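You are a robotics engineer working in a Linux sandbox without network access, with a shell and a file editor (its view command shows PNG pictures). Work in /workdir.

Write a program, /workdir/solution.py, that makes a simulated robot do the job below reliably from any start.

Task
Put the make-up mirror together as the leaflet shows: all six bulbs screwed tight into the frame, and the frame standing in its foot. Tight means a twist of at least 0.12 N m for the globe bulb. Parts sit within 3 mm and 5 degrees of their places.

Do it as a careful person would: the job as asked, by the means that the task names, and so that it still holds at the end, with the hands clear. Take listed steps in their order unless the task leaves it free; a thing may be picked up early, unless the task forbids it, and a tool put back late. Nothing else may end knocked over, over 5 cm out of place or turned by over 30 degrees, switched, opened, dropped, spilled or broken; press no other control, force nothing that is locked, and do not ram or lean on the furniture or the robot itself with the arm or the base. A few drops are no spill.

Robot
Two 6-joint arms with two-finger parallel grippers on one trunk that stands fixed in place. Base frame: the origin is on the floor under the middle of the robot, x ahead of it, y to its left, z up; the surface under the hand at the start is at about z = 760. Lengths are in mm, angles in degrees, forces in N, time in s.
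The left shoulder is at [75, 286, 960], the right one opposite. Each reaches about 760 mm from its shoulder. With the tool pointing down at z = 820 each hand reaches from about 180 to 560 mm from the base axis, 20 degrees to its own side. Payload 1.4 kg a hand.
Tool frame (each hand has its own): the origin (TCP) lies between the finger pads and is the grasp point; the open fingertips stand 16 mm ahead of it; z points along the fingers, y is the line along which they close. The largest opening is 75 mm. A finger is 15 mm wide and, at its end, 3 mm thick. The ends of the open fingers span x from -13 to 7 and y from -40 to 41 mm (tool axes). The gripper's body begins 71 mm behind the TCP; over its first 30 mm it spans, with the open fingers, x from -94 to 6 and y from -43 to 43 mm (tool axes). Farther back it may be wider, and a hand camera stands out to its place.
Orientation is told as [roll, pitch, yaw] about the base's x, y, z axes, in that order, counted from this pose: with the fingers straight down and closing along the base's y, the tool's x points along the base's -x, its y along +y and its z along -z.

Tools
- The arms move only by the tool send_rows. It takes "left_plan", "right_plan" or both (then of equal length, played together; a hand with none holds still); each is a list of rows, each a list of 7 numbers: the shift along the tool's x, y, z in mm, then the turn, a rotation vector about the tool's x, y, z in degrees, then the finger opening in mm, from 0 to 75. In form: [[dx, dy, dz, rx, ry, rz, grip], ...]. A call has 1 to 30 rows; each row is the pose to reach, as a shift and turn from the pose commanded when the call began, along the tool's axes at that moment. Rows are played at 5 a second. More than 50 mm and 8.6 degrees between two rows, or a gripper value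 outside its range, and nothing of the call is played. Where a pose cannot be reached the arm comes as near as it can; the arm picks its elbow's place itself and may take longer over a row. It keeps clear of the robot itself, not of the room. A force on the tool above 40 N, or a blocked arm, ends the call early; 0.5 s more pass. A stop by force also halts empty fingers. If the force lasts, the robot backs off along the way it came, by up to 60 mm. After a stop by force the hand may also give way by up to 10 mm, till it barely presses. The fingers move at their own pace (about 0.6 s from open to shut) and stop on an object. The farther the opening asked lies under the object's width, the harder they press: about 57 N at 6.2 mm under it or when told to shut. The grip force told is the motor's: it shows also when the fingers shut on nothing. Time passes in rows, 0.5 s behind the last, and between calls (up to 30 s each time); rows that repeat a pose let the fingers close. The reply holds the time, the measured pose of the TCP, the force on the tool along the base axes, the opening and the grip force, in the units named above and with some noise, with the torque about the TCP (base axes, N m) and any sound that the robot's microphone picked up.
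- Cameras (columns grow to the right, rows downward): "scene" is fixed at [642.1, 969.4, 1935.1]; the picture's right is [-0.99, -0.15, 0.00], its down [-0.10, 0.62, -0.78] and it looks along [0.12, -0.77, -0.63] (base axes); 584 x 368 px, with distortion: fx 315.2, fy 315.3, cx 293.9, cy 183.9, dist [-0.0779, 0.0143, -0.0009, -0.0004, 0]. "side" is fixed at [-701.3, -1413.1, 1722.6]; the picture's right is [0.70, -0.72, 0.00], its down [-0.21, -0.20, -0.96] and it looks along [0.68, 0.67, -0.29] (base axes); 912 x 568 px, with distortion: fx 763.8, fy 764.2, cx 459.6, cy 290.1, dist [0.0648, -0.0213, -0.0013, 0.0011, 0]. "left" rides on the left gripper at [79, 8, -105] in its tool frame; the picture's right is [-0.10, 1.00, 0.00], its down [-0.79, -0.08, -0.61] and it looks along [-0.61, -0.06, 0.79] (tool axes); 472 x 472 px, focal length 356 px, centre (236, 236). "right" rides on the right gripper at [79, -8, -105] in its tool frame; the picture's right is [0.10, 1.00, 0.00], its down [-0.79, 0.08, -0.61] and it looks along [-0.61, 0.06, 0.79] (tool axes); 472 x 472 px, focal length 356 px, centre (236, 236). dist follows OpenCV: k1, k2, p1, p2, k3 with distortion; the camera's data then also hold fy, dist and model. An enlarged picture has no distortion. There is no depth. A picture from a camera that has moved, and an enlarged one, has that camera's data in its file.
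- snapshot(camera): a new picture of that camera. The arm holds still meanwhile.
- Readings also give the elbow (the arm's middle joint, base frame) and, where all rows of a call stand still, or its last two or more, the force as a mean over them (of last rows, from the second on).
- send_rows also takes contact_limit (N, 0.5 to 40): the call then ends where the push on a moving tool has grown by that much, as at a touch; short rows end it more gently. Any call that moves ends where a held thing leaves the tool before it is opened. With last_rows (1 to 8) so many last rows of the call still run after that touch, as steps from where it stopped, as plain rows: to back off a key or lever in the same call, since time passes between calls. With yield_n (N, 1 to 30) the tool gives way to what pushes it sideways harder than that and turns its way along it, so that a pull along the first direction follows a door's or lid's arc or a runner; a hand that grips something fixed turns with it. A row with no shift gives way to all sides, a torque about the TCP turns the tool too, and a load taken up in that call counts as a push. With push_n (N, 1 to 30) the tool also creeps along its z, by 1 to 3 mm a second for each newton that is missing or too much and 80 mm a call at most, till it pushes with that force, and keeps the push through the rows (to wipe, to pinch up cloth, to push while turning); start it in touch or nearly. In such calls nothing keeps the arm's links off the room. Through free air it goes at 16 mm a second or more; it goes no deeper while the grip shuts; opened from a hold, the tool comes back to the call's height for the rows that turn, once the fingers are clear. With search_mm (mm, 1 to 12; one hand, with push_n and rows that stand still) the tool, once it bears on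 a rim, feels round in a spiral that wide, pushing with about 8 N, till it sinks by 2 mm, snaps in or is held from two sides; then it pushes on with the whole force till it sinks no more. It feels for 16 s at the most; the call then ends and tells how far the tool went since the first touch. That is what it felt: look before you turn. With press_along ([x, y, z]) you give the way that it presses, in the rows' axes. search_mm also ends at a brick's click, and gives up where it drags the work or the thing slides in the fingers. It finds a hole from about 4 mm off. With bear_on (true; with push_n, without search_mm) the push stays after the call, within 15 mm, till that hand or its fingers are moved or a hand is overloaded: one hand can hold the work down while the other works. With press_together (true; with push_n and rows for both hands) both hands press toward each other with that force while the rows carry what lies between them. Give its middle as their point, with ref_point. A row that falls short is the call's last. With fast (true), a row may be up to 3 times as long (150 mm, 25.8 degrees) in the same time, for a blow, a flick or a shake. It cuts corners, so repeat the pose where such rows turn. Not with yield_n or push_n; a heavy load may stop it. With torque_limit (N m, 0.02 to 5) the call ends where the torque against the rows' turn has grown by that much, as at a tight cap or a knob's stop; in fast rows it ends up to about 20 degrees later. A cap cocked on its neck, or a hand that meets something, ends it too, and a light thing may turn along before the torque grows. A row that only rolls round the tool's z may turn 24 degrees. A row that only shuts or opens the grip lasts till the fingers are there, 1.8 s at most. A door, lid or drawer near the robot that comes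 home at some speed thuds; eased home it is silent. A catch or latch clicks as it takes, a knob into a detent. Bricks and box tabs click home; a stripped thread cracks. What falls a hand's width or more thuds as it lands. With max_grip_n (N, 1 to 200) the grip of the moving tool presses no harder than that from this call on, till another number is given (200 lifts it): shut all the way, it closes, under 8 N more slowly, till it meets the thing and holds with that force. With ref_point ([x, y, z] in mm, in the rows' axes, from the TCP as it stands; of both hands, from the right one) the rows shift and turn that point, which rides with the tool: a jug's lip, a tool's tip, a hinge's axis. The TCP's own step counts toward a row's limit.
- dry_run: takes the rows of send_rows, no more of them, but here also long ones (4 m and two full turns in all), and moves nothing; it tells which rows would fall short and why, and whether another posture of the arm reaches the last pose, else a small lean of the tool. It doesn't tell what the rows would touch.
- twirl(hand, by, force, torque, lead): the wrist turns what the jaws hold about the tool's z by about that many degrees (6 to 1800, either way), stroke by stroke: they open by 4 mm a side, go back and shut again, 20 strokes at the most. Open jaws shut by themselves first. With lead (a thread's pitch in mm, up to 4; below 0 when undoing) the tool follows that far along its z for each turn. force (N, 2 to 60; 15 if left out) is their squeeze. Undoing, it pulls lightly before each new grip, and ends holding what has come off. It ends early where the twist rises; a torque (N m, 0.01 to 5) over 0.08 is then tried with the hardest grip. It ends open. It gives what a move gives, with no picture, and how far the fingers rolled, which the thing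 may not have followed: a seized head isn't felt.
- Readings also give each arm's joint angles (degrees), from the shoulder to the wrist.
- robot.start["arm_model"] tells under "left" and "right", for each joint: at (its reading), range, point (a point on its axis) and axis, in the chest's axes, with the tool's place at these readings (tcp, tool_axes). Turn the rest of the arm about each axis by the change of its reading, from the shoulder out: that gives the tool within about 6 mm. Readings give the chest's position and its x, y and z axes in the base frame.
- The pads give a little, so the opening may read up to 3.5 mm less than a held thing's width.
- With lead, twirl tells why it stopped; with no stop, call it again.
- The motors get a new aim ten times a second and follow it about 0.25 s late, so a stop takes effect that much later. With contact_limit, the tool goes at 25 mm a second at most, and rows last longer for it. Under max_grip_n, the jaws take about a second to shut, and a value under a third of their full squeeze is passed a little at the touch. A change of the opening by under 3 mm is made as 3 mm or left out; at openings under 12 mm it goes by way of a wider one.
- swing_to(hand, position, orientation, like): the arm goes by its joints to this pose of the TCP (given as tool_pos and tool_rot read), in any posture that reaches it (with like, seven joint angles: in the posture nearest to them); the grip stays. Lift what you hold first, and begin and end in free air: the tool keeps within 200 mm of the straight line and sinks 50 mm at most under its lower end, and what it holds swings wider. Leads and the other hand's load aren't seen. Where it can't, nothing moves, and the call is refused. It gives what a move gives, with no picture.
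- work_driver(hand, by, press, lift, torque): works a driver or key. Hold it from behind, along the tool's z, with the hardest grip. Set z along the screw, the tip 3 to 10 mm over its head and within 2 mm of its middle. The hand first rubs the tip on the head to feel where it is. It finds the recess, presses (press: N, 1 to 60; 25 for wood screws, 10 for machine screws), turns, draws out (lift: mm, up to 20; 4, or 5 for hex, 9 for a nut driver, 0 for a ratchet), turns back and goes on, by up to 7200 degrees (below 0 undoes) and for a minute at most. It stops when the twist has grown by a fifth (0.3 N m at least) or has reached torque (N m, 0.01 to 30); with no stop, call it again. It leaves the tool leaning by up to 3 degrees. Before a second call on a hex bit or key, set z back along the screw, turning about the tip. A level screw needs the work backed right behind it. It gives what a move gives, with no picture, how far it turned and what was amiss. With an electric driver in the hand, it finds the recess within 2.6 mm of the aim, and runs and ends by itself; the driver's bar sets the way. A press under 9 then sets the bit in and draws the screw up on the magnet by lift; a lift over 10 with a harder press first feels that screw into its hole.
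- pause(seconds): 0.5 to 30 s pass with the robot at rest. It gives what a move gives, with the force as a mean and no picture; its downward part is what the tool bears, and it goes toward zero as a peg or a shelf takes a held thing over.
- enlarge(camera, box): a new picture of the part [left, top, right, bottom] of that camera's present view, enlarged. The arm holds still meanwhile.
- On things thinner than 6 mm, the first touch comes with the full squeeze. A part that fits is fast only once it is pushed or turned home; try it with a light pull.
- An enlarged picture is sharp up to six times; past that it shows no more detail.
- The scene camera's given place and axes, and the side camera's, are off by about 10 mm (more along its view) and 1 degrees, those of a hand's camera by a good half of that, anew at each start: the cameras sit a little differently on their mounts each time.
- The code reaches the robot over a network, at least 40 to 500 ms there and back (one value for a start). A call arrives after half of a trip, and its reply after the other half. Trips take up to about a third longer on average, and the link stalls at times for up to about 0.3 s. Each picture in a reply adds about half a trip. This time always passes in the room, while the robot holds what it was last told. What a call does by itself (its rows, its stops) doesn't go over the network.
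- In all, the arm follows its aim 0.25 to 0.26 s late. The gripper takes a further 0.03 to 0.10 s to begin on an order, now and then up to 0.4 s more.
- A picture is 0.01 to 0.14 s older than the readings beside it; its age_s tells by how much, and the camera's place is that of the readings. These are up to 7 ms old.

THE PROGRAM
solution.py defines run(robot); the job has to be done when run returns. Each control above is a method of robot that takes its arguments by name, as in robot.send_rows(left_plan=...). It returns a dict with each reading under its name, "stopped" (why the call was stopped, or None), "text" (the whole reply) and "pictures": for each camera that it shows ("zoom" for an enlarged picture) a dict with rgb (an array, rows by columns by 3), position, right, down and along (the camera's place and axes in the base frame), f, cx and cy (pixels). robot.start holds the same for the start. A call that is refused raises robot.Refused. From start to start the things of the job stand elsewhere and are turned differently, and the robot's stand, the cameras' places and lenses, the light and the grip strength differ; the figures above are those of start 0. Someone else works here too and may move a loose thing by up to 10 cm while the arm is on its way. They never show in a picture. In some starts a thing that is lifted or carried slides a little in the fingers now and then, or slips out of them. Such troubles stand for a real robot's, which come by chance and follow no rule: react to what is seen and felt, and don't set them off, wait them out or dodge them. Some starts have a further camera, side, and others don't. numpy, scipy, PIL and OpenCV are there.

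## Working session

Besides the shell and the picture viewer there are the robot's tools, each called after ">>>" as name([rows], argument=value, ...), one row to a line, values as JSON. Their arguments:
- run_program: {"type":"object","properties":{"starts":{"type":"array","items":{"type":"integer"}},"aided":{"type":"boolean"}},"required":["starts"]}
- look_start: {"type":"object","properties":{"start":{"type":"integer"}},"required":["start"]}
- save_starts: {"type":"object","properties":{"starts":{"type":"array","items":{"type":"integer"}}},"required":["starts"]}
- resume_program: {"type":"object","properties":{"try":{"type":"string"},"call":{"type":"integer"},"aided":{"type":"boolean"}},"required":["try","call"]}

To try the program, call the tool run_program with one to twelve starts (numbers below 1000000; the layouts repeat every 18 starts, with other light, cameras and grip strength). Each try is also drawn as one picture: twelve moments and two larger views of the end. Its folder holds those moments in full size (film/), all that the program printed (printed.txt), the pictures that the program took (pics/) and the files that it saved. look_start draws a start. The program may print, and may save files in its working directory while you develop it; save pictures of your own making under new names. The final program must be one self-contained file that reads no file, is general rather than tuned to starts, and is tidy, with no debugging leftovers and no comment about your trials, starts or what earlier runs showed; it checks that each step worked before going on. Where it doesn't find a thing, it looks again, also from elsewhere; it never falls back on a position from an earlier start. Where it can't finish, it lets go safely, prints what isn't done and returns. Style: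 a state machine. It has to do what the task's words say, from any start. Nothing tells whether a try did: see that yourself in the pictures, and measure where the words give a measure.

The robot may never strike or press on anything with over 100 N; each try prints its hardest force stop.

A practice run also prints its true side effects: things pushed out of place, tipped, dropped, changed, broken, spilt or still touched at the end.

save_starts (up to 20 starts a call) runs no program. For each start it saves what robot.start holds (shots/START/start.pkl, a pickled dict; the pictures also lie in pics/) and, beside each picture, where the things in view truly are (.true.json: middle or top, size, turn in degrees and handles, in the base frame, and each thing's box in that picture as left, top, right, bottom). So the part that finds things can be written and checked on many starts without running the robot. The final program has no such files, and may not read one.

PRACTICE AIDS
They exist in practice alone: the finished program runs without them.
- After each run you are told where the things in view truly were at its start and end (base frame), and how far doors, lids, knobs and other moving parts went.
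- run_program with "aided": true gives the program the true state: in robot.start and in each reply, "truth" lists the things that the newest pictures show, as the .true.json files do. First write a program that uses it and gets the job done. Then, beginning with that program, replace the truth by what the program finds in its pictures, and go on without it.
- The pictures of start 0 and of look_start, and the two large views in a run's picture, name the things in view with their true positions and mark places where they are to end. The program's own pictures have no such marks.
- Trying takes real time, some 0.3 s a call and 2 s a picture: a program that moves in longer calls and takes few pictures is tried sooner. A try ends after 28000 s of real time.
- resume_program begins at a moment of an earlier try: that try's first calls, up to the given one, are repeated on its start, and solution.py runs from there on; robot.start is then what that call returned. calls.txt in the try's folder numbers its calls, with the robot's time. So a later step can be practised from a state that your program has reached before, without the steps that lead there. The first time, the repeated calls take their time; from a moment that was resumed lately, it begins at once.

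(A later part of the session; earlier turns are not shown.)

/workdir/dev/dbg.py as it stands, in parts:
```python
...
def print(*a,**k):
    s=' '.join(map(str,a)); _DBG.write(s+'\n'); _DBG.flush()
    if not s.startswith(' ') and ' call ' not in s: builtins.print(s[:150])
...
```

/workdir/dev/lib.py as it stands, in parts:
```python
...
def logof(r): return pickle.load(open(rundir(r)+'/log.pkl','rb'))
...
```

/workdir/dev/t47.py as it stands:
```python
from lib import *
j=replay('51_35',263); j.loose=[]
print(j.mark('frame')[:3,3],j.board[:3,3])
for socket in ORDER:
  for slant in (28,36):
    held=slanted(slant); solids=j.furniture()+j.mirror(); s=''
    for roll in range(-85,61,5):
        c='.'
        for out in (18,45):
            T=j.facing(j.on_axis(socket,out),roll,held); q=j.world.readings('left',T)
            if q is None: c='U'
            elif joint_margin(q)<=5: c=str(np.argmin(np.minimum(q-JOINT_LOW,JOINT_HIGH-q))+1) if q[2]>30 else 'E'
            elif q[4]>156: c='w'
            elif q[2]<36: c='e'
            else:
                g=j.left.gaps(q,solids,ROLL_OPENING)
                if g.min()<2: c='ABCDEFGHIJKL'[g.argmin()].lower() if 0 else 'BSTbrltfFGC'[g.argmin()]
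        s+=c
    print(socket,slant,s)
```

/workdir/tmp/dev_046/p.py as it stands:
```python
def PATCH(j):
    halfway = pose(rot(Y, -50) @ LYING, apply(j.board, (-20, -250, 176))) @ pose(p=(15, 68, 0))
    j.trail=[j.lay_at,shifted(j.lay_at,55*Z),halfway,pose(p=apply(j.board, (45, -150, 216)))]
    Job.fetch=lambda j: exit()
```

```bash
cd /workdir/dev; cat bench.py
```

```text
# ---------------------------------------------------------------- looking at the table

LYING = np.column_stack([-Z, X, -Y])          # the frame on its back, its tongue to the left
STANDING = pose(p=(0, 0, 157.5))              # the frame in the foot's axes
TRAY_TOP = 18.0
RESTING = {'tray': pose(p=(0, 0, BOARD_Z)), 'foot': pose(p=(0, 0, BOARD_Z)), 'frame': pose(LYING, (0, 0, 812))}
ON_THE_BOARD = [0.2, 0.2, 10, 60, 60, 0.5]    # how far a thing's turn and shift are open when it lies flat
ANYHOW = [8, 8, 10, 60, 60, 15]
WOBBLE = [1, 1, 0.7, 2, 2, 0.7]
BODY = [Box(pose(), (-300, -475, 0), (198, 475, 838)),                # what the robot keeps its own hands out of
        Balls(np.array([[60, y, z, 70.0] for y in (-300, 300) for z in (860, 910, 960)]))]
SCAN = [(-80, 330), (60, 330), (60, 150), (-80, 150), (-80, -30), (60, -30),
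        (-80, 480), (60, 480), (190, 350), (-80, -200), (60, -200), (-80, -400), (60, -400)]


class Bench:
    """What is known of the things on the table, and the ways of looking at them."""

    def __init__(self, robot):
        self.link, self.world = Link(robot), World()
        self.left, self.right = Arm(self.link, self.world, 'left'), Arm(self.link, self.world, 'right')
        self.loose = []          # poses of the bulbs that lie about
        self.fitted = set()      # the sockets that hold a bulb
        self.standing = False    # whether the frame stands in its foot
        self.outlooks = cycle([(0, -72), (0, -80), (-35, -62), (35, -62)])

    def other(self, arm):
        return self.right if arm is self.left else self.left

    def mark(self, name):
        return self.world.mark(name)

    def model(self, name):
        return PLATE if name == 'frame' and self.standing else MODELS[name]

    def furniture(self):
        if 'tray' not in self.world.nominal:
            return [*BODY, Box(pose(), (150, -2000, 0), (2000, 2000, 840)), Box(pose(), (490, -2000, 0), (2000, 2000, 1030))]
        board = self.board
        return [*BODY, Box(board, (-175, -2000, -700), (2000, 2000, TABLE_Z - BOARD_Z)),
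                Box(board, (-125, -400, -9), (125, 400, 0)),
                Box(board, (-95, -370, 0), (95, -150, 35)),                                  # the frame's rests
                Box(board @ pose(rot(Y, 17), (128, 0, -9)), (0, -212, 0), (250, 212, 285)),  # the leaflet
                Box(self.mark('tray'), (-64, -95, 0), (64, 95, TRAY_TOP))]

    @property
    def board(self):
        return self.mark('tray') @ pose(p=(0, -230, 0))

    def mirror(self, F=None, fitted=None):
        """The foot and, unless a hand holds it, the frame with its bulbs; or with the frame at F."""
        solids = []
        if 'foot' in self.world.nominal:
            solids.append(Box(self.mark('foot'), (-45, -70, 0), (45, 70, FOOT_HEIGHT)))
        if F is None and 'frame' in self.world.nominal and self.right.holds != 'frame':
            F = self.mark('frame')
        if F is not None:
            collars = np.array([[*socket + 7 * X, 13] for socket in SOCKETS])
            solids += [Box(F, (FACE_X, -90, -105), (8, 90, 105)), Box(F, (-6, -25, TONGUE_END), (6, 25, 0)),
                       Balls(placed(F, np.vstack([collars, fitted_balls(self.fitted if fitted is None else fitted)])))]
        return solids

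    def strays(self, but=None):
        return [Balls(placed(B, BULB_BALLS)) for B in self.loose if B is not but]

    def solids(self, arm):
        """All that the arm has to keep clear of."""
        other = self.other(arm)
        return self.furniture() + self.mirror() + self.strays() + [Balls(other.balls(other.q), ARM_GAP)]

    def travel(self, arm, T, **options):
        arm.travel(T, self.solids(arm), **options)

    def park(self, arm):
        """Takes the arm up and out to its own side."""
        T = pose(tilted(0, 25), (330, 390 if arm is self.left else -390, 1030))
        if np.linalg.norm(arm.tool[:3, 3] - T[:3, 3]) > 40:
            self.travel(arm, T)

    def viewpoint(self, arm, target, distance, azimuth, elevation, shunned=(), blockers=(), aside=19.5):
        """A free tool pose from which the camera sees the target along about this line of sight, or None."""
        solids = self.solids(arm) + list(shunned)
        for T in arm.viewpoints(target, azimuth, elevation, distance, aside):
            sight = np.column_stack([np.linspace(target, apply(T, CAMERA_PLACE), 30)[3:], np.full(27, 5.0)])
            if arm.room(T, solids) > CLEARANCE + 5 and all(blocker.gap(sight) > 0 for blocker in blockers):
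                return T
        return None

    def look_at(self, arm, target, *sight, **options):
        """Turns the arm's camera on the target and takes a picture."""
        T = self.viewpoint(arm, target, *sight, **options)
        if T is None:
            raise Trouble(f'the {arm.hand} camera gets no view of {target.round()}')
        self.travel(arm, T)
        return arm.view()

    def covered(self, arm, view, name):
        """The view with all that may cover a landmark marked in it."""
        balls = [placed(B, BULB_BALLS) for B in self.loose]
        for each in (self.left, self.right):
            if each is not arm:
                balls.append(placed(each.tool, hand_balls(round(each.opening))))
            if each.holds != name:
                balls.append(placed(each.tool, each.load))
        if 'frame' in self.world.nominal and self.right.holds != 'frame':
            balls.append(placed(self.mark('frame'), fitted_balls(self.fitted)))
            if name != 'frame':
                balls.append(placed(self.mark('frame'), FRAME_BALLS))
        return view.behind(placed(inv(arm.camera), np.vstack(balls)))

    def match(self, arm, view, name, T=None, pixels=45, degrees=8, fewest=35):
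        """The fit of a landmark that the view shows close to its known pose, or to T; else None."""
        C = inv(arm.camera) @ (self.mark(name) if T is None else T)
        view, model = self.covered(arm, view, name), self.model(name)
        P, uv, _ = image_edges(view, model, C)
        if (view.shows(uv) & (P[:, 2] > 20)).sum() < 1.4 * fewest:
            return None
        fit = locate(view, model, C, pixels, degrees)
        return fit if fit.share > 0.42 and fit.count > fewest else None

    def confirm(self, arm, view, name, **options):
        """Takes in the view of a landmark that may have shifted a little; returns the fit."""
        fit = self.match(arm, view, name, **options)
        self.world.loosen(name, WOBBLE if name == 'frame' else [0, 0, 0.5, 1.5, 1.5, 0])
        if not fit or self.world.observe(arm.hand, arm.q, arm.eye, name, fit, 8) > 8:
            raise Trouble(f'the {name} is not where it was')
        return fit

    def glance(self, arm, view):
        """Takes in the tray and the foot, where the view happens to show them."""
        for name in ('tray', 'foot'):
            fit = self.match(arm, view, name, pixels=15)
            if fit and fit.share > 0.6:
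                self.world.observe(arm.hand, arm.q, arm.eye, name, fit, 5)

    def discover(self, arm, name, places, resting=None):
        """Looks at these places in turn till a landmark shows that rests in its usual way, or in this one."""
        model = self.model(name)
        for place in places:
            T = shifted(RESTING[name] if resting is None else resting, (*place[:2], 0))
            view = self.look_at(arm, T[:3, 3], 430, 0.4 * arm.azimuth_to(T[:3, 3]), -62 if resting is None else -30)
            C = inv(arm.camera) @ spot(view, arm.camera, model, T, 220, range(-36, 37, 6))
            fit = locate(view, model, C, pixels=12)
            if fit.share > 0.5 and fit.count > 0.3 * len(model.front):
                if name not in self.world.nominal or self.world.observe(arm.hand, arm.q, arm.eye, name, fit, 6) > 6:
                    seen = arm.camera @ fit.C
                    turn = rot(Z, rotvec(seen[:3, :3] @ T[:3, :3].T)[2])
                    self.world.place(name, pose(turn @ T[:3, :3], (*seen[:2, 3], T[2, 3])),
                                     ANYHOW if name == 'frame' else ON_THE_BOARD)
                    self.world.observe(arm.hand, arm.q, arm.eye, name, fit, 9)
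                return
        raise Trouble(f'the {name} is not to be seen')

    def globe(self, arm, near, across, view=None):
        """The place of the globe that the arm's camera shows near this point."""
        view, expected = view or arm.view(), apply(inv(arm.camera), near)
        for B in self.loose:
            if np.linalg.norm(B[:3, 3] - near) > 25 and apply(inv(arm.camera), B[:3, 3])[2] < expected[2]:
                view = view.behind(placed(inv(arm.camera) @ B, BULB_BALLS))
        for search in ((across, 8, 0.5), (3, 3, 0.33)):      # a faint outline counts only close to its place
            middle = find_globe(view, expected, *search)
            if middle is not None:
                return apply(arm.camera, middle)
        raise Trouble('the bulb is not where it should be')

    def possible_axes(self, middle):
        """The ways in which a bulb with its globe here can point without reaching into the furniture."""
        solids = self.furniture() + self.mirror()
        axes = [axis for axis in ALL_AXES if min(solid.gap(np.array([[*middle + 29 * axis, 6]])) for solid in solids) > -4]
        if (abs(apply(inv(self.mark('tray')), middle)[:2]) < (50, 80)).all():
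            return [axis for axis in axes if axis[2] > -0.4] + [-Z]
        return axes or ALL_AXES

    def inspect(self, arm, near):
        """The pose of the bulb that lies near this point, seen from above and from its side; or None."""
        views, joints_at, middles = [], [], []
        azimuth, elevation, across = 0.6 * arm.azimuth_to(near), -80, 22
        for _ in range(2):
            others = [Balls(placed(B, BULB_BALLS)) for B in self.loose if np.linalg.norm(B[:3, 3] - near) > 25]
            T = self.viewpoint(arm, near, 215, azimuth, elevation, blockers=self.mirror() + others)
            if T is None:
                return None
            self.travel(arm, T)
            view = arm.view()
            self.glance(arm, view)
            middle = find_globe(view, apply(inv(arm.camera), near), across, 18)
            if middle is None:
                return None
            views, joints_at, middles = [*views, view], [*joints_at, arm.q], [*middles, middle]
            cameras = [self.world.tool(arm.hand, q) @ inv(arm.eye) for q in joints_at]
            near = crossing(cameras, middles)
            sights = [(v, shifted(c, near - apply(c, m))) for v, c, m in zip(views, cameras, middles)]
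            B = find_stem(sights, near, self.possible_axes(near))
            aside = (bearing(B[:3, 2])[0] - azimuth) % 180 - 90
            azimuth, elevation, across = azimuth + np.clip(aside, -55, 55), -42, 14
        return B

    def may_hold_bulb(self, points):
        """Whether each of these points lies over the open table, off the frame and the known bulbs."""
        x, y, _ = apply(inv(self.board), points).T
        allowed = (x > -185) & (x < np.where(abs(y) < 225, 125, 260)) & (abs(y) < 600)
        allowed &= (abs(apply(inv(self.mark('frame')), points)) > (45, 100, 115)).any(1)
        for B in self.loose:
            allowed &= np.linalg.norm(points[:, :2] - B[:2, 3], axis=1) > 22
        return allowed

    def scan(self):
        """Looks over the table, from another side each time, till all the loose bulbs are known."""
        self.loose = []
        turn, elevation = next(self.outlooks)
        for x, y in SCAN:
            if len(self.loose) + len(self.fitted) >= len(SOCKETS):
                return
            arm, target = self.left if y > -100 else self.right, apply(self.board, (x, y, GLOBE))
            self.park(self.other(arm))
            T = self.viewpoint(arm, target, 310, 0.4 * arm.azimuth_to(target) + turn, elevation)
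            if T is None:
                continue
            self.travel(arm, T)
            view = arm.view()
            self.glance(arm, view)
            for near in spot_globes(self.covered(arm, view, 'tray'), arm.camera, BOARD_Z + 21, self.may_hold_bulb):
                B = self.inspect(arm, near) if self.may_hold_bulb(near[None])[0] else None
                if B is not None and all(np.linalg.norm(B[:3, 3] - known[:3, 3]) > 20 for known in self.loose):
                    self.loose.append(B)
```

```bash
cd /workdir/dev; sed -n 278,340p job.py; cat lib.py; cat dbg.py dbg2.py; cat t48.py t45.py
```

```text
            self.discover(self.right, 'frame', self.around('frame', (0, -250, 0)))
        self.scan()
        return self.choose

    def find_standing(self):
        """Finds the standing mirror anew, and whether the socket last worked on holds a bulb."""
        try:
            self.discover(self.left, 'frame', self.around('frame', (60, 0, 0)), RESTING['foot'] @ STANDING)
        except Trouble:
            self.standing = bool(self.tight)
            raise
        F = self.mark('frame')
        foot = pose(rot(Z, bearing(F[:3, 0])[0]), (*apply(F, (0, 0, -135))[:2], BOARD_Z))
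        if np.linalg.norm(difference(foot, self.mark('foot'))) > 6:
            self.world.place('foot', foot, ON_THE_BOARD)
        self.check_standing()
        if self.socket is not None:
            self.fitted = self.tight | ({self.socket} if self.shows_bulb(self.socket) else set())

    def shows_bulb(self, socket):
        """Whether the left camera sees a bulb in this socket from any side."""
        for azimuth, elevation in ((-15, -20), (-40, -35), (5, -40)):
            view = self.look_at(self.left, self.on_axis(socket, 26), 260, azimuth, elevation)
            self.confirm(self.left, view, 'frame')
            if find_globe(view, apply(inv(self.left.camera), self.on_axis(socket, 26)), 7, 8) is not None:
                return True
        return False

    def choose(self):
        """Picks the next step: finish a bulb, lay the bulbs out, stand the frame, fit a bulb, check."""
        self.socket = next((k for k in ORDER if k not in self.tight), None)
        if self.socket is None:
            return self.check
        if self.socket in self.fitted:
            return self.screw
        solids = self.finished()
        if self.plan_move(lambda B: solids):
            return self.move_bulb
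        if not self.standing:
            return self.take_frame
        for self.bulb in sorted(self.loose, key=lambda B: B[0, 3]):
            if screwing_grasp(self.left, self.bulb, solids + self.strays(self.bulb)) is not None:
                return self.fetch
        if self.plan_move(lambda B: solids + self.strays(B)):
            return self.move_bulb
        raise Trouble('there is no bulb that can be taken')

    def plan_move(self, solids_for):
        """Whether a bulb that can't be taken for screwing among its solids can be laid better."""
        for self.bulb in sorted(self.loose, key=self.urgency) if self.moves < MOST_MOVES else []:
            self.limit = self.awkwardness(self.bulb, solids_for(self.bulb))
            for self.arm in (self.left, self.right):
                if self.limit >= UNREADY and self.best_move(self.arm, self.bulb, self.limit):
                    return True
        return False

    def move_bulb(self):
        self.moves += 1
        B = self.look_again(self.arm, self.bulb)
        move = self.best_move(self.arm, B, self.limit)
        if move:
            _, grasp, place, release = move
            self.pick(self.arm, B, grasp)
import json,glob,pickle,time,sys
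for f in('kin','vis','bulb','space','world','arm','bench'): exec(open(f'/workdir/dev/{f}.py').read())
import os
if os.path.exists('/workdir/dev/job.py'): exec(open('/workdir/dev/plan.py').read()); exec(open('/workdir/dev/job.py').read())
np.set_printoptions(precision=2,suppress=True,linewidth=200)
def rundir(r):
    r=str(r); return glob.glob(f'/workdir/runs/{int(r.split("_")[0]):03d}_start{r.split("_")[1] if "_" in r else "*"}')[0]
def load(f):
    d=json.load(open(f[:-4]+'.json')); d['rgb']=cv2.imread(f)[:,:,::-1]; return View(d)
def logof(r): return pickle.load(open(rundir(r)+'/log.pkl','rb'))
def pics(r):
    d=rundir(r); L=logof(r)
    f=sorted([x for x in glob.glob(d+'/pics/*.png') if '/000_' not in x],key=lambda x:int(x.split('/')[-1].split('_')[0]))
    S=[(i+1,e) for i,e in enumerate(L) if e['call'] in('snapshot','enlarge')]
    return {i:(x,e) for x,(i,e) in zip(f[-len(S):],S)}
def cams(r): return pickle.load(open(rundir(r)+'/cams.pkl','rb'))
def draw(v,M,C,k=2,im=None):
    if im is None: im=cv2.resize(v.rgb.astype(np.uint8)[:,:,::-1],None,fx=k,fy=k,interpolation=cv2.INTER_CUBIC)
    _,uv,n=image_edges(v,M,C); off,ok=find_edges(v,M,uv,n,2); ok&=abs(off)<1.2
    for p,o,s in zip(uv,ok,v.shows(uv)): cv2.circle(im,tuple(np.clip((p*k+(k-1)/2)*8,-1e5,1e5).astype(int)),10,(0,255,0) if o else (0,0,255) if s else (255,0,0),-1,cv2.LINE_AA,3)
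    return im
def drawb(v,cam,T,k=2,im=None): return draw(v,bulb_outline(apply(inv(T),cam[:3,3])),inv(cam)@T,k,im)
from sheet import sheet
def tile(ims,cols,size=None,f='/workdir/tmp/a.png'):
    size=size or ims[0].shape[1]; ims=[cv2.resize(i,(size,size*i.shape[0]//i.shape[1]),interpolation=cv2.INTER_AREA) for i in ims]
    ims+=[ims[0]*0]*(-len(ims)%cols); cv2.imwrite(f,np.vstack([np.hstack(ims[i:i+cols]) for i in range(0,len(ims),cols)]))
class FakeRobot:
    def __init__(s,e): s.start=e
def bench(r,tag='end',at=-1):
    b=Bench(FakeRobot(logof(r)[at])); d=pickle.load(open(rundir(r)+f'/state_{tag}.pkl','rb'))
    for k,o in(('bench',b),('world',b.world),('left',b.left),('right',b.right)): vars(o).update(d[k])
    b.saved=d; return b
def sight(r,i,P=None,C=None):
    P=P or pics(r); C=C or cams(r); c=C[max(k for k in C if k<=i)]; v=load(P[i][0])
    for side in (1,-1):
        finger=(FINGER+[0,c['opening']/2,0])*[1,side,1]; v.hide(apply(c['eye'],finger[:6])); v.hide(apply(c['eye'],finger[[0,3,4,5,6,7]]))
    v.hide(apply(c['eye'],[[x,y,z] for x in(-94,4) for y in(-70,70) for z in(-62,-75)]))
    return v,c['camera']
def job(r,tag,at=None):
    L=logof(r); b=Job(FakeRobot(L[-1] if at is None else L[at-1])); d=pickle.load(open(rundir(r)+f'/state_{tag}.pkl','rb'))
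    for k,o in(('bench',b),('world',b.world),('left',b.left),('right',b.right)): vars(o).update(d[k])
    b.L=L; return b
def up(im): return im[::-1,::-1].copy()
class Done(BaseException): pass
class Replay:
    """Gives back the logged replies of a run."""
    class Refused(Exception): pass
    def __init__(s,r,at,stop=None):
        s.L,s.P,s.i,s.stop=logof(r),pics(r),at,stop; s.start=s.L[at-1]
    def __getattr__(s,name):
        def f(**k):
            if s.i==s.stop or s.i>=len(s.L): raise Done()
            e=dict(s.L[s.i]); s.i+=1
            if e['call']!=name: print('replay differs at',s.i,name,e['call']); raise Done()
            if s.i in s.P:
                fn=s.P[s.i][0]; d=json.load(open(fn[:-4]+'.json')); d['rgb']=cv2.imread(fn)[:,:,::-1].copy()
                e['pictures']={'zoom' if name=='enlarge' else k['camera']:d}
            return e
        return f
def replay(r,at,stop=None):
    d=pickle.load(open(rundir(r)+f'/state_{at}.pkl','rb')); b=Job(Replay(r,at,stop))
    for k,o in(('bench',b),('world',b.world),('left',b.left),('right',b.right)): vars(o).update(d[k])
    b.arm=b.arm and getattr(b,b.arm); b.state=getattr(b,d['state']); return b
def caught(f):
    """Runs f; returns the locals of the frames at a Trouble, by function name."""
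    try: f()
    except (Trouble,Done) as e:
        print('->',type(e).__name__,e); t=e.__traceback__; out={}
        while t: out[t.tb_frame.f_code.co_name]=t.tb_frame.f_locals; t=t.tb_next
        print(list(out)); return out
import warnings; warnings.simplefilter('ignore')
def replay(r,at,stop=None,base=0):
    d=pickle.load(open(rundir(r)+f'/state_{at}.pkl','rb')); b=Job(Replay(r,at-base,stop and stop-base))
    for k,o in(('bench',b),('world',b.world),('left',b.left),('right',b.right)): vars(o).update(d[k])
    b.arm=b.arm and getattr(b,b.arm); b.state=getattr(b,d['state']); return b
def states(r,name):
    import re
    return [int(m) for m in re.findall(r'^'+name+r' call (\d+)',open(rundir(r)+'/dbg.txt').read(),re.M)]


# ======== debugging layer (not part of the final program)
import pickle, time
np.set_printoptions(precision=2,suppress=True,linewidth=200)
LOG=[]
import builtins
_DBG=open('dbg.txt','w'); _TAIL=[]
def print(*a,**k):
    s=' '.join(map(str,a)); _DBG.write(s+'\n'); _DBG.flush()
    if not s.startswith(' ') and ' call ' not in s: builtins.print(s[:150])
_call=Link.call
def _logcall(s,name,**kw):
    r=_call(s,name,**kw)
    e={k:v for k,v in s.now.items() if k not in('pictures','arm_model')}; e.update(call=name,kw=kw); LOG.append(e)
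    extra=[l for l in r['text'].split('\n') if not l.startswith(('time_s','left_','right_','chest','left joints','right joints','truth','head pan','stops so far'))]
    if r['stopped'] or (extra and name not in('snapshot','enlarge')): print('  #',len(LOG),name,'STOP' if r['stopped'] else '',' | '.join(extra)[:300])
    return r
Link.call=_logcall
CAMS={}
_view=Arm.view
def _logview(a):
    v=_view(a); CAMS[len(LOG)]=dict(hand=a.hand,camera=a.camera,eye=a.eye,opening=a.opening,q=a.q); return v
Arm.view=_logview
_observe=World.observe
def _logobs(w,hand,q,eye,name,fit,gate=6.0):
    before=difference(w.tool(hand,q)@inv(eye)@fit.C,w.mark(name))
    d=_observe(w,hand,q,eye,name,fit,gate)
    if VERBOSE or d>4: print(f'  obs #{len(LOG)} {hand} {name} share {fit.share:.2f} n {fit.count} d {d:.1f}{" REJECTED" if d>=gate else ""} off',before,'res',difference(w.tool(hand,q)@inv(eye)@fit.C,w.mark(name))[3:])
    return d
World.observe=_logobs
VERBOSE=False
def show(a,tag='',T=None):
    print(f"{tag} #{len(LOG)} t={a.link.now['time_s']} {a.hand}",a.tool[:3,3],'' if T is None else difference(a.tool,T),'lag',a.aim-a.q,'F',a.reading('ft_force'),'M',a.reading('moment'),'open',a.opening,a.reading('grasp_force'))
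def truth(b,tag='',key='pink'):
    print(tag,[(t['name'][-5:],t['centre'],t['yaw'],t['tilt']) for t in b.link.now.get('truth',[]) if key in t['name'] or ('bulb' in t['name'] and t['centre'][2]>830)])
def _plain(o): return {k:v for k,v in vars(o).items() if not isinstance(v,(Link,World,Arm,Bench)) and not callable(v)}
def keep(b,tag,**k):
    d=dict(bench=_plain(b),world=_plain(b.world),left=_plain(b.left),right=_plain(b.right),**k)
    pickle.dump(d,open(f'state_{tag}.pkl','wb')); print('KEEP',tag,'call',len(LOG)+globals().get('BASE',0))
def restore(b,d):
    for k,o in(('bench',b),('world',b.world),('left',b.left),('right',b.right)): vars(o).update(d[k])
def dump():
    pickle.dump(LOG,open('log.pkl','wb')); pickle.dump(CAMS,open('cams.pkl','wb'))

# ---- debugging of the job
def _wrap(cls,name,after=None):
    f=getattr(cls,name)
    def g(s,*a,**k):
        r=f(s,*a,**k)
        if after: after(s,r,*a,**k)
        return r
    g.__name__=name; setattr(cls,name,g)
def _b(j,B): return '(%d,%d,%d %d/%d)'%(*apply(inv(j.board),B[:3,3]).round(),*bearing(B[:3,2]).round())
def _p(*a): print(' ',f'#{len(LOG)}',*a)
_wrap(Job,'scan',lambda j,r:_p('scan',*[_b(j,B) for B in j.loose]))
_wrap(Job,'look_again',lambda j,r,arm,B:_p(arm.hand,'again',_b(j,B),_b(j,r)))
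_wrap(Job,'pick',lambda j,r,arm,B,T:_p('picked',arm.held[:3,3],'meant',apply(inv(T),B[:3,3]),'open',arm.opening,'z',T[:3,2],'axis',arm.held[:3,2]))
_wrap(Job,'put_down',lambda j,r,arm,pl,T:_p('put',_b(j,pl),'tilt %d'%np.degrees(np.arccos(-T[2,2]))))
_wrap(Job,'check_frame_hold',lambda j,r:_p('frame hold',difference(COLLAR_GRASP@j.right.held@COLLAR,COLLAR),j.right.opening))
_wrap(Job,'see_tongue',lambda j,r,f:_p('tongue',difference(r@TONGUE_CORNER,pose(None,(5.4,-25,32))),'F',j.right.reading('ft_force')))
_wrap(Job,'check_standing',lambda j,r:_p('standing',difference(j.mark('frame'),j.mark('foot')@STANDING)))
_wrap(Job,'watch',lambda j,r,k,h:_p('watch',k,bearing(j.on_axis(k,20)-j.right.camera[:3,3]),round(np.linalg.norm(j.on_axis(k,20)-j.right.camera[:3,3])),j.stroke_range(k,h)))
_wrap(Job,'roll_shift',lambda j,r,k,a,b:_p('shift',r))
_wrap(Job,'see_bulb',lambda j,r,k,with_axis=0:_p('bulb',r[:3,3]-SOCKETS[k],'tip',(apply(r,34*Z)-SOCKETS[k])[1:],'hold',j.left.held[:3,3],'slant %.1f side %.1f'%(np.degrees(np.arctan2(-j.left.held[0,2],j.left.held[2,2])),np.degrees(j.left.held[1,2]))))
_wrap(Job,'line_up',lambda j,r,k,roll,with_axis=0:_p('lined up, error',r))
def _stays(f):
    def g(j,k):
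        m=j.match; fits=[]
        j.match=lambda *a,**kw:(fits.append(m(*a,**kw)),fits[-1])[1]
        try: r=f(j,k)
        finally: del j.match
        _p('stays',r,SOCKETS[k]-apply(inv(fits[1].C)@j.left.eye,j.left.held[:3,3]),'frame came',(j.on_axis(k,0)-apply(j.right.camera@fits[0].C,SOCKETS[k]))[0].round(1)); return r
    return g
Job.stays_in=_stays(Job.stays_in)
_wrap(Job,'depth',lambda j,r,k:_p('depth %.1f'%r))
_wrap(Job,'stroke',lambda j,r,rolls,p,grip:grip>8 and _p('stroke',rolls,grip,'rise %.2f'%(r-np.median(j.twists[j.socket][:7] or [0]))))
def _plainjob(j):
    d=_plain(j); d['arm']=j.arm and j.arm.hand; return d
def keepjob(j,state):
    n=len(LOG)+globals().get('BASE',0)
    pickle.dump(dict(bench=_plainjob(j),world=_plain(j.world),left=_plain(j.left),right=_plain(j.right),state=state,call=n),open(f'state_{n}.pkl','wb')); return n
def _state(name):
    f=getattr(Job,name)
    def g(j):
        if name!='choose': print(name,'call',keepjob(j,name),'t',j.link.now['time_s'],'cpu %d'%time.process_time())
        return f(j)
    g.__name__=name; setattr(Job,name,g)
for _n in('survey','choose','move_bulb','take_frame','stand_frame','fetch','start_bulb','try_bulb','screw','tighten','check','recover','give_up','undo'):
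    if hasattr(Job,_n): _state(_n)
def run(robot):
    global BASE
    j=Job(robot); state='survey'
    if 'STATE' in globals() and robot.start['time_s']>1:
        restore(j,STATE); j.arm=j.arm and getattr(j,j.arm); state=STATE['state']; BASE=STATE['call']; j.troubles=TROUBLES if 'TROUBLES' in globals() else 0
        if 'PATCH' in globals(): PATCH(j)
    try: j.run(getattr(j,state))
    except SystemExit: pass
    finally: keepjob(j,'recover'); dump()
from lib import *
j=replay('51_35',336); L=logof('51_35'); a=j.left
for i in (347,349,351,352,353,355,358,360,361):
    j.link.now.update(L[i-1]); q=a.q; B=a.balls(q); sol=j.mirror(); 
    g=[min(s.gap(B[k:k+1]) for s in sol) for k in range(len(B))]; k=int(np.argmin(g))
    print(i,'gaps',a.gaps(q,j.furniture()+sol).round(),'ball',k,len(B),B[k],'wrist',[T[:3,3].round() for T in links('left',q)[2:6]])
from lib import *
r,a,b=sys.argv[1],int(sys.argv[2]),int(sys.argv[3]); L=logof(r); h=sys.argv[4] if len(sys.argv)>4 else 'left'
for i in range(a,b):
    e=L[i-1]
    if e['call'] in('send_rows','swing_to'):
        p=e['kw'].get(h+'_plan',[[0]*7]); print(i,e['call'][:4],len(p),np.array(p[-1]),'pos',e[h+'_tool_pos'],e[h+'_tool_rot'],'F',e[h+'_ft_force'],e[h+'_joint angles'])
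```

```bash
cd /workdir/dev; python3 t47.py; sed -n 345,368p ../runs/051_start35/calls.txt | cut -c1-300
```

```text
[428.7   87.88 926.12] [367.88  81.44 770.09]
1 28 44444333BBBBBBBBBBBBBBBBwwwwww
1 36 4444333BBBBBBBBBBBBBBBBBBBwwww
3 28 443333..................wwwwww
3 36 433333....................www4
5 28 333.....................wwwwww
5 36 333.......................w444
0 28 4444443333333333333BBBBBBBwwww
0 36 4444433333333333BBBBBBBBBBBwww
2 28 443333333333333...........wwww
2 36 433333333333...............www
4 28 333333333.................wwww
4 36 3333333....................www
345 779.6 s send_rows
346 781.5 s send_rows
347 783.6 s send_rows
348 783.8 s snapshot
349 786.7 s send_rows
350 786.9 s snapshot
351 790.3 s send_rows
352 792.0 s send_rows
353 793.7 s send_rows
354 794.6 s swing_to
355 796.9 s send_rows
356 797.8 s send_rows
357 798.7 s swing_to
358 801.0 s send_rows
359 801.2 s snapshot
360 804.2 s send_rows
361 805.9 s send_rows
362 807.6 s send_rows
363 810.1 s send_rows
364 811.2 s send_rows
365 812.1 s swing_to
366 814.4 s send_rows
367 819.1 s send_rows
368 819.3 s snapshot
```

```bash
cd /workdir/dev; cat res.sh; cat lg.sh; cat p.py; grep -l dry_run *.py; ./lg.sh 51_35 1 400 150 | tail -40
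```

```text
#!/bin/bash
cd /workdir/dev; python3 - "$@" <<'P'
import sys,glob,base64
d=glob.glob(f'/workdir/runs/{int(sys.argv[1].split("_")[0]):03d}_start{sys.argv[1].split("_")[1] if "_" in sys.argv[1] else "*"}')[0]
open('st.py','w').write('import base64,pickle\nSTATE=pickle.loads(base64.b64decode(%r))\n'%base64.b64encode(open(f'{d}/state_{sys.argv[2]}.pkl','rb').read()))
P
#!/bin/bash
# lg.sh RUN_START from to : condensed log between calls
d=$(ls -d /workdir/runs/$(printf %03d ${1%_*})_start${1#*_}); awk -v a=${2:-0} -v b=${3:-99999} '/ call [0-9]+ t/{c=$3} c>=a&&c<=b' $d/dbg.txt | grep -v '  obs \|stops so far: [0-9]*, the hardest at [0-9]* N$' | sed 's/ hold \[[^]]*\]//' | cut -c1-${4:-170} | awk '/depth/{printf "%s ",$3; next} {print}'

def PATCH(j):
    f=j.start_bulb; g=globals()
    def start_bulb():
        if j.misses==0:
            keep_=g['PUSHED'],g['LEAN'],g['THREAD_START']; g.update(PUSHED=32,LEAN=0,THREAD_START=36)
            try: r=f()
            finally: g['PUSHED'],g['LEAN'],g['THREAD_START']=keep_
            j.seat=shifted(j.seat,4.5*j.mark('frame')[:3,0]); return r
        if j.socket==5 and j.misses==1:
            def roll(*a,**k): del j.roll; raise Trouble('test')
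            j.roll=roll
        return f()
    j.start_bulb=start_bulb
e22.py
  # 357 swing_to  hardest press of base, trunk or arm so far: 34 N
  # 358 send_rows  the left forearm leant on something, up to 5 N | hardest press of base, trunk or arm so far: 34 N
  # 360 send_rows  the left forearm leant on something, up to 12 N | hardest press of base, trunk or arm so far: 34 N
  # 361 send_rows  the left forearm leant on something, up to 5 N | hardest press of base, trunk or arm so far: 34 N
  # 362 send_rows  the left forearm leant on something, up to 6 N | hardest press of base, trunk or arm so far: 34 N
  # 363 send_rows  the left forearm leant on something, up to 7 N | hardest press of base, trunk or arm so far: 34 N
  # 364 send_rows  the left forearm leant on something, up to 6 N | hardest press of base, trunk or arm so far: 34 N
  # 365 swing_to  the left forearm leant on something, up to 5 N | hardest press of base, trunk or arm so far: 34 N
  # 366 send_rows  hardest press of base, trunk or arm so far: 34 N
  # 367 send_rows  hardest press of base, trunk or arm so far: 34 N
  # 369 send_rows  hardest press of base, trunk or arm so far: 34 N
  #370 left again (-35,165,33 -70/-16) (-35,164,34 -67/-16)
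  #370 put (-35,165,33 -70/-16) tilt 1
survey call 370 t 823.0 cpu 184
  # 371 send_rows  hardest press of base, trunk or arm so far: 34 N
  # 372 send_rows  hardest press of base, trunk or arm so far: 34 N
  # 374 send_rows  hardest press of base, trunk or arm so far: 34 N
  # 376 send_rows  hardest press of base, trunk or arm so far: 34 N
  # 378 send_rows  hardest press of base, trunk or arm so far: 34 N
  #379 standing [-0.3  -1.21 -0.08 -3.61  1.26  0.7 ]
  # 380 send_rows  hardest press of base, trunk or arm so far: 34 N
  # 382 send_rows  hardest press of base, trunk or arm so far: 34 N
  # 384 send_rows  hardest press of base, trunk or arm so far: 34 N
  # 386 send_rows  hardest press of base, trunk or arm so far: 34 N
  # 388 send_rows  hardest press of base, trunk or arm so far: 34 N
  # 390 send_rows  hardest press of base, trunk or arm so far: 34 N
  # 392 send_rows  hardest press of base, trunk or arm so far: 34 N
  # 394 send_rows  hardest press of base, trunk or arm so far: 34 N
  # 396 send_rows  hardest press of base, trunk or arm so far: 34 N
  # 398 send_rows  hardest press of base, trunk or arm so far: 34 N
  # 400 send_rows  hardest press of base, trunk or arm so far: 34 N
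  # 402 send_rows  hardest press of base, trunk or arm so far: 34 N
  # 404 send_rows  hardest press of base, trunk or arm so far: 34 N
  # 406 send_rows  hardest press of base, trunk or arm so far: 34 N
  # 408 send_rows  hardest press of base, trunk or arm so far: 34 N
  # 410 send_rows  hardest press of base, trunk or arm so far: 34 N
  # 412 send_rows  hardest press of base, trunk or arm so far: 34 N
  # 414 send_rows  hardest press of base, trunk or arm so far: 34 N
  # 416 send_rows  hardest press of base, trunk or arm so far: 34 N
  #417 scan (33,294,32 -39/-16) (-37,294,32 -55/-16) (-35,166,33 -67/-15) (35,230,32 -11/-15) (-34,229,32 -77/-14) (37,166,32 -10/-16)
```

```bash
cd /workdir/dev; sed -i "s/grep -v '  obs /grep -v '  hardest press of base, trunk or arm so far: [0-9]* N\$\\\\|  obs /" lg.sh; cat lg.sh; cat e22.py; ./lg.sh 51_35 1 400 150 | head -90
```

```text
#!/bin/bash
# lg.sh RUN_START from to : condensed log between calls
d=$(ls -d /workdir/runs/$(printf %03d ${1%_*})_start${1#*_}); awk -v a=${2:-0} -v b=${3:-99999} '/ call [0-9]+ t/{c=$3} c>=a&&c<=b' $d/dbg.txt | grep -v '  hardest press of base, trunk or arm so far: [0-9]* N$\|  obs \|stops so far: [0-9]*, the hardest at [0-9]* N$' | sed 's/ hold \[[^]]*\]//' | cut -c1-${4:-170} | awk '/depth/{printf "%s ",$3; next} {print}'

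def run(robot):
    j=Job(robot); rng=np.random.default_rng(1); out=[]
    for hand,n in (('left',420),('right',120)):
        arm=getattr(j,hand); s=1 if hand=='left' else -1; T0=arm.told; k=0
        while k<n:
            R=tilted(rng.uniform(-130,130),rng.uniform(-20,70))@rot(X,rng.uniform(-25,25))
            T=pose(R,(rng.uniform(190,360),s*rng.uniform(-100,520),rng.uniform(785,1000)))
            q=joints(hand,T)
            if joint_margin(q)<4 or (apply(T,CAMERA_PLACE)[0]>230 and q[2]<140): continue
            k+=1
            path=[links(hand,p)[-1] for p in np.linspace(arm.q,q,9)[1:]]
            rows=[[*map(float,(inv(T0)@P)[:3,3]),*map(float,rotvec((inv(T0)@P)[:3,:3])),46.0] for P in path]
            try: r=robot.dry_run(**{hand+'_plan':rows}); txt=r['text']
            except robot.Refused as e: txt='REF '+str(e)
            out.append((hand,arm.q,q,txt))
    pickle.dump(out,open('dry.pkl','wb')); builtins.print(out[0][3][:300])
move_bulb call 48 t 106.4 cpu 35
  #52 left again (92,185,14 -56/-18) (93,186,14 -56/-18)
  #61 picked [-1.98 -0.15  6.43] meant [-2.  0.  7.] open 33.1 z [ 0.  0. -1.] axis [ 0.9  -0.32  0.31]
  #73 left again (35,295,33 -40/-16) (36,295,32 -40/-15)
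  #73 put (35,295,33 -40/-16) tilt 1
move_bulb call 73 t 167.0 cpu 50
  #77 left again (-89,38,15 -91/0) (-87,38,12 -88/-1)
  #87 picked [-1.2  -0.11  7.89] meant [-2.  0. 11.] open 31.9 z [ 0.  0. -1.] axis [-1.    0.03  0.02]
  #100 left again (35,230,33 -10/-16) (36,231,32 -11/-16)
  #100 put (35,230,33 -10/-16) tilt 14
move_bulb call 100 t 230.3 cpu 66
  #104 left again (-111,-44,17 66/0) (-111,-44,16 65/0)
  #114 picked [-4.05 -0.37  8.17] meant [-2.  0.  7.] open 32.1 z [ 0.  0. -1.] axis [-1.    0.09  0.01]
  #126 left again (35,165,33 5/-16) (35,165,32 3/-16)
  #126 put (35,165,33 5/-16) tilt 15
move_bulb call 126 t 291.7 cpu 82
  #130 left again (-38,-35,16 95/1) (-38,-36,15 95/1)
  #139 picked [-2.72 -0.15  6.73] meant [-2.  0.  7.] open 32.3 z [ 0.  0. -1.] axis [ 1.   -0.09 -0.01]
  #151 left again (-35,295,33 -55/-16) (-34,294,34 -56/-19)
  #151 put (-35,295,33 -55/-16) tilt 16
move_bulb call 151 t 360.0 cpu 102
  #155 left again (-32,20,15 90/0) (-32,20,15 92/13)
  #165 picked [-4.34 -0.48  8.08] meant [-2.  0.  7.] open 32.0 z [-0.    0.26 -0.97] axis [ 1.   -0.03  0.04]
  #179 left again (-35,230,33 -70/-16) (-34,229,31 -79/-11)
  #179 put (-35,230,33 -70/-16) tilt 13
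take_frame call 179 t 432.8 cpu 115
  #195 frame 22.4
  #197 frame 22.4
  #200 frame 22.4
stand_frame call 200 t 474.8 cpu 118
  #206 tongue [ 6.01  7.57 -0.15 -2.98 10.31 28.7 ] F [-2.3, -4.6, -4.0]
  #212 tongue [ 6.25  8.29  0.06 -6.63  9.67 13.23] F [-2.2, -3.4, -3.6]
  #217 tongue [ 6.49  8.12 -0.08 -4.31  9.69  6.31] F [-1.7, -0.8, -0.8]
  #221 tongue [  0.77   2.01  -0.28   0.77   1.55 -12.07] F [-2.6, -4.5, -3.5]
  #223 tongue [  0.81   2.02  -0.25   0.71   1.76 -12.05] F [-2.6, -4.5, -3.5]
  #227 tongue [ -0.21  -1.23  -0.06   1.63   2.05 -22.22] F [-1.3, -1.0, -3.3]
  #231 tongue [  0.12  -0.12  -0.23  -0.91   1.61 -23.  ] F [-0.5, -0.7, -1.5]
  #237 standing [ 0.01 -0.3   0.19 -1.37  0.86  0.39]
move_bulb call 237 t 532.7 cpu 124
  #241 left again (33,157,32 3/-16) (35,164,32 4/-14)
  #251 picked [-2.95 -0.01  9.93] meant [-2.  0. 11.] open 32.8 z [ 0.25  0.07 -0.97] axis [-0.85 -0.18  0.49]
  #263 left again (35,165,33 -10/-16) (36,166,32 -10/-16)
  #263 put (35,165,33 -10/-16) tilt 13
fetch call 263 t 588.1 cpu 133
  #267 left again (-37,346,17 -48/-20) (-34,353,16 -47/-19)
  #275 picked [-3.41 -0.12  7.38] meant [-3. -0.  7.] open 32.0 z [ 0.46 -0.5  -0.73] axis [-0.47 -0.    0.88]
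fetch: the left hand has no room to turn the bulb
recover call 275 t 614.6 cpu 136
  #291 left again (-85,85,17 -85/-16) (-85,87,16 -86/-18)
  #291 put (-85,85,17 -85/-16) tilt 45
survey call 291 t 644.8 cpu 141
  #298 standing [-0.2  -0.13  0.09 -0.72  0.76  0.38]
  #336 scan (36,292,32 -39/-14) (-36,227,32 -76/-15) (-35,294,32 -56/-15) (34,231,32 -12/-15) (37,167,31 -11/-15) (-82,87,12 -85/-19)
move_bulb call 336 t 751.5 cpu 173
  #340 left again (-82,87,12 -85/-19) (-84,88,15 -86/-18)
  #348 picked [-0.55 -0.11  5.23] meant [-2.  0.  7.] open 32.3 z [ 0.  0. -1.] axis [-0.95  0.07  0.31]
  # 349 send_rows  the left forearm leant on something, up to 9 N
  # 351 send_rows  the left forearm leant on something, up to 22 N
  # 352 send_rows  the left forearm leant on something, up to 28 N
  # 353 send_rows STOP the left forearm leant on something, up to 34 N | hardest press of base, trunk or arm so far: 34 N | stopped in row 5 (left han
move_bulb: stopped in row 5 (left hand): the arm was blocked (forearm on something outside); the commanded pose is now the measured one
recover call 353 t 793.7 cpu 180
  # 354 swing_to  the left forearm leant on something, up to 6 N | hardest press of base, trunk or arm so far: 34 N
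  # 358 send_rows  the left forearm leant on something, up to 5 N | hardest press of base, trunk or arm so far: 34 N
  # 360 send_rows  the left forearm leant on something, up to 12 N | hardest press of base, trunk or arm so far: 34 N
  # 361 send_rows  the left forearm leant on something, up to 5 N | hardest press of base, trunk or arm so far: 34 N
  # 362 send_rows  the left forearm leant on something, up to 6 N | hardest press of base, trunk or arm so far: 34 N
  # 363 send_rows  the left forearm leant on something, up to 7 N | hardest press of base, trunk or arm so far: 34 N
  # 364 send_rows  the left forearm leant on something, up to 6 N | hardest press of base, trunk or arm so far: 34 N
  # 365 swing_to  the left forearm leant on something, up to 5 N | hardest press of base, trunk or arm so far: 34 N
  #370 left again (-35,165,33 -70/-16) (-35,164,34 -67/-16)
  #370 put (-35,165,33 -70/-16) tilt 1
survey call 370 t 823.0 cpu 184
  #379 standing [-0.3  -1.21 -0.08 -3.61  1.26  0.7 ]
  #417 scan (33,294,32 -39/-16) (-37,294,32 -55/-16) (-35,166,33 -67/-15) (35,230,32 -11/-15) (-34,229,32 -77/-14) (37,166,32 -10/-16)
```

```bash
cd /workdir/dev; python3 t45.py 51_35 344 368 | cut -c1-220; python3 t48.py | cut -c1-250; python3 - <<'E'
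from lib import *
L=logof('51_35')
for i in range(345,368): print(i,L[i-1]['left_ft_force'],L[i-1]['left_moment'],L[i-1]['left_elbow'])
E
```

```text
345 send 7 [ 2.8  -1.29 15.56  0.34 -0.1  -0.71 46.  ] pos [281.3, 153.5, 794.5] [2.3, 0.3, -91.5] F [-1.3, 0.2, 1.3] [41.8, 18.5, 0.0, 129.5, 30.5, 91.7, -49.8]
346 send 1 [0. 0. 0. 0. 0. 0. 0.] pos [281.4, 154.4, 792.8] [2.0, 0.1, -91.4] F [-0.6, 0.7, 1.4] [41.5, 18.7, 0.0, 129.6, 30.2, 91.4, -49.9]
347 send 7 [ -2.02   4.54 -58.76  -1.22  -0.06   0.21   0.  ] pos [279.8, 156.2, 845.3] [2.0, 0.3, -91.5] F [0.2, 0.2, -1.9] [41.5, 10.7, 0.0, 125.2, 42.8, 91.6, -50.0]
349 send 9 [ 86.63  44.68   8.03   0.92   0.32 -16.04   0.  ] pos [344.4, 232.7, 859.2] [5.4, -2.4, -75.8] F [-2.4, -1.4, 4.3] [21.1, 10.5, 0.0, 121.4, 42.2, 91.2, -54.7]
351 send 11 [  8.91 -15.31  39.7    3.22   1.73  -0.21   0.  ] pos [365.6, 225.4, 844.4] [9.9, -6.0, -76.0] F [-7.2, 1.9, 14.5] [20.7, 12.1, 0.0, 123.6, 32.7, 90.8, -54.8]
352 send 5 [ 15.71 -24.74  12.99   5.74   4.11   0.09   0.  ] pos [362.8, 225.9, 841.3] [9.2, -5.9, -76.0] F [-10.8, 4.1, 20.1] [20.6, 12.4, 0.0, 124.0, 32.6, 90.5, -54.9]
353 send 5 [ 13.41 -19.96  11.52   4.72   3.91   0.1    0.  ] pos [372.0, 223.5, 848.4] [11.4, -7.2, -76.4] F [-1.5, 1.4, 3.5] [20.5, 11.4, 0.0, 123.7, 31.5, 90.5, -55.2]
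354 swin 1 [0 0 0 0 0 0 0] pos [372.4, 224.0, 848.9] [11.5, -7.2, -76.3] F [-1.6, 1.0, 0.5] [20.4, 11.3, 0.0, 123.7, 31.5, 90.6, -55.2]
355 send 8 [ 45.91  -3.42 -14.65   0.34   0.28   0.14   0.  ] pos [357.7, 267.8, 854.6] [11.4, -6.7, -76.3] F [2.8, -1.6, -1.5] [13.3, 5.6, 0.0, 129.0, 32.3, 89.3, -62.3]
356 send 1 [0 0 0 0 0 0 0] pos [357.7, 267.9, 854.6] [11.3, -6.7, -76.3] F [3.5, -2.2, -1.6] [13.3, 5.6, 0.0, 129.0, 32.3, 89.3, -62.3]
357 swin 1 [0 0 0 0 0 0 0] pos [357.6, 267.9, 854.6] [11.3, -6.7, -76.3] F [3.6, -1.0, -0.8] [13.3, 5.6, 0.0, 129.0, 32.4, 89.3, -62.3]
358 send 5 [-23.43 -33.67   8.03   9.11   6.69  -0.19   0.  ] pos [334.4, 241.6, 848.2] [3.3, -1.7, -75.0] F [-2.6, 5.0, 1.9] [19.7, 11.3, 0.0, 123.4, 41.7, 90.5, -55.3]
360 send 9 [-2.47 -8.59 32.47  1.2   1.01  0.84  0.  ] pos [335.2, 233.3, 819.6] [2.9, -0.9, -75.1] F [1.4, 5.4, 3.6] [21.4, 16.3, 0.0, 124.9, 36.0, 91.0, -53.7]
361 send 5 [ 2.07 -1.13 -1.18  0.13 -0.4   0.68  0.  ] pos [334.1, 234.4, 818.6] [2.8, -1.0, -75.3] F [3.1, 1.7, 1.9] [21.2, 16.2, 0.0, 125.3, 35.7, 90.8, -54.1]
362 send 5 [ 1.46 -1.77 -0.87  0.32 -0.06  0.46  0.  ] pos [331.5, 236.4, 816.6] [2.5, -0.8, -75.8] F [3.5, 1.5, 1.0] [21.0, 16.1, 0.0, 126.0, 35.4, 90.7, -54.8]
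363 send 9 [ 1.68 -2.87 14.96  0.83  0.45  0.14  0.  ] pos [331.5, 235.8, 808.3] [2.5, -1.2, -76.1] F [0.2, 4.3, 4.7] [21.0, 17.1, 0.0, 126.9, 33.2, 90.4, -55.1]
364 send 1 [ 0.  0.  0.  0.  0.  0. 46.] pos [330.7, 236.7, 807.5] [2.3, -1.1, -76.0] F [-1.2, 3.8, 3.2] [20.9, 17.3, 0.0, 126.9, 33.3, 90.4, -55.1]
365 swin 1 [0 0 0 0 0 0 0] pos [332.5, 237.7, 807.9] [2.6, -1.2, -75.8] F [1.3, 0.2, -0.3] [20.7, 17.2, 0.0, 126.9, 33.0, 90.5, -55.1]
366 send 8 [  1.3    4.46 -58.8   -0.47  -0.3    0.02  46.  ] pos [328.0, 242.5, 860.7] [2.1, -0.9, -75.7] F [-0.6, 0.7, -2.6] [20.0, 9.8, 0.0, 122.1, 45.9, 90.4, -55.7]
367 send 19 [  3.29  27.29 -29.06   8.45   7.37 -91.55  46.  ] pos [355.5, 250.0, 896.3] [-2.0, 6.7, 14.7] F [-4.5, -0.7, -0.3] [4.6, 22.8, 0.0, 97.9, 65.0, 85.9, 19.2]
347 gaps [ 54.  88.  62.  53. 178. 193.  54.  86.  77.  80.  58.] ball 65 78 [322.53 159.5  927.5   19.  ] wrist [array([ 112.,  254., 1219.]), array([ 272.,  113., 1085.]), array([ 273.,  111., 1011.]), array([ 273.,  111., 1011.])]
349 gaps [115.  88.  75.  66. 247. 127.  48.  88.   1.  55.   4.] ball 57 78 [398.03 180.07 949.32  19.  ] wrist [array([ 124.,  275., 1220.]), array([ 331.,  196., 1100.]), array([ 338.,  193., 1026.]), array([ 338.,  193., 1026.])]
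351 gaps [120.  88.  59.  50. 237. 112.  32.  70. -12.  47.  -6.] ball 57 78 [410.69 177.51 941.37  19.  ] wrist [array([ 130.,  273., 1218.]), array([ 330.,  198., 1084.]), array([ 344.,  193., 1012.]), array([ 344.,  193., 1012.])]
352 gaps [117.  88.  56.  47. 237. 113.  29.  70. -10.  47.  -8.] ball 57 78 [409.03 178.04 937.9   19.  ] wrist [array([ 132.,  273., 1218.]), array([ 330.,  198., 1082.]), array([ 344.,  193., 1009.]), array([ 344.,  193., 1009.])]
353 gaps [125.  88.  62.  53. 239. 111.  35.  69. -15.  47.  -3.] ball 57 78 [413.79 176.95 947.39  19.  ] wrist [array([ 128.,  275., 1219.]), array([ 329.,  199., 1088.]), array([ 346.,  193., 1016.]), array([ 346.,  193., 1016.])]
355 gaps [115.  86.  68.  59. 279. 127.  41. 109.  26.  91.  37.] ball 57 78 [398.16 218.97 953.5   19.  ] wrist [array([ 104.,  290., 1223.]), array([ 315.,  240., 1094.]), array([ 332.,  236., 1022.]), array([ 332.,  236., 1022.])]
358 gaps [103.  88.  65.  56. 250. 128.  38.  89.   9.  62.   7.] ball 57 78 [392.13 189.13 936.38  19.  ] wrist [array([ 127.,  276., 1219.]), array([ 331.,  203., 1089.]), array([ 335.,  201., 1015.]), array([ 335.,  201., 1015.])]
360 gaps [ 92.  90.  37.  28. 229. 118.  10.  64.   5.  53.   4.] ball 57 78 [394.22 180.23 906.53  19.  ] wrist [array([ 148.,  266., 1213.]), array([ 334.,  192., 1060.]), array([338., 191., 986.]), array([338., 191., 986.])]
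361 gaps [ 91.  89.  36.  27. 230. 119.   9.  64.   6.  54.   6.] ball 57 78 [392.95 181.25 905.64  19.  ] wrist [array([ 147.,  266., 1214.]), array([ 333.,  194., 1059.]), array([337., 193., 985.]), array([337., 193., 985.])]
345 [-1.3, 0.2, 1.3] [0.07, 0.01, -0.02] [137.0, 231.0, 1210.1]
346 [-0.6, 0.7, 1.4] [-0.06, -0.01, 0.0] [138.2, 230.0, 1210.1]
347 [0.2, 0.2, -1.9] [-0.05, -0.04, -0.03] [112.0, 253.9, 1219.2]
348 [0.2, 0.2, -1.9] [-0.05, -0.04, -0.03] [112.0, 253.9, 1219.2]
349 [-2.4, -1.4, 4.3] [-0.01, -0.14, 0.05] [124.0, 274.8, 1220.1]
350 [-2.4, -1.4, 4.3] [-0.01, -0.14, 0.05] [124.0, 274.8, 1220.1]
351 [-7.2, 1.9, 14.5] [-0.46, -1.75, -0.29] [130.9, 273.0, 1218.1]
352 [-10.8, 4.1, 20.1] [-0.72, -2.25, -0.4] [132.1, 272.8, 1218.1]
353 [-1.5, 1.4, 3.5] [0.03, -0.1, -0.03] [128.2, 274.9, 1219.1]
354 [-1.6, 1.0, 0.5] [0.04, -0.18, -0.05] [127.1, 275.0, 1219.0]
355 [2.8, -1.6, -1.5] [0.03, -0.06, 0.08] [104.0, 288.8, 1223.0]
356 [3.5, -2.2, -1.6] [0.03, -0.09, 0.08] [104.0, 288.8, 1223.0]
357 [3.6, -1.0, -0.8] [0.02, -0.09, 0.06] [104.0, 289.9, 1223.0]
358 [-2.6, 5.0, 1.9] [-0.08, -0.08, -0.03] [126.9, 276.0, 1219.0]
359 [-2.6, 5.0, 1.9] [-0.08, -0.08, -0.03] [126.9, 276.0, 1219.0]
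360 [1.4, 5.4, 3.6] [-0.05, -0.11, -0.03] [147.1, 266.0, 1213.0]
361 [3.1, 1.7, 1.9] [-0.03, -0.13, 0.07] [147.0, 266.0, 1213.9]
362 [3.5, 1.5, 1.0] [-0.01, -0.12, 0.06] [147.0, 267.0, 1214.0]
363 [0.2, 4.3, 4.7] [-0.09, -0.11, 0.05] [151.1, 265.0, 1211.9]
364 [-1.2, 3.8, 3.2] [-0.02, -0.16, 0.09] [152.0, 264.9, 1211.9]
365 [1.3, 0.2, -0.3] [0.02, 0.01, -0.02] [152.0, 264.9, 1211.9]
366 [-0.6, 0.7, -2.6] [-0.01, -0.06, 0.06] [120.9, 278.1, 1219.9]
367 [-4.5, -0.7, -0.3] [0.04, -0.08, -0.06] [181.9, 289.8, 1203.0]
```

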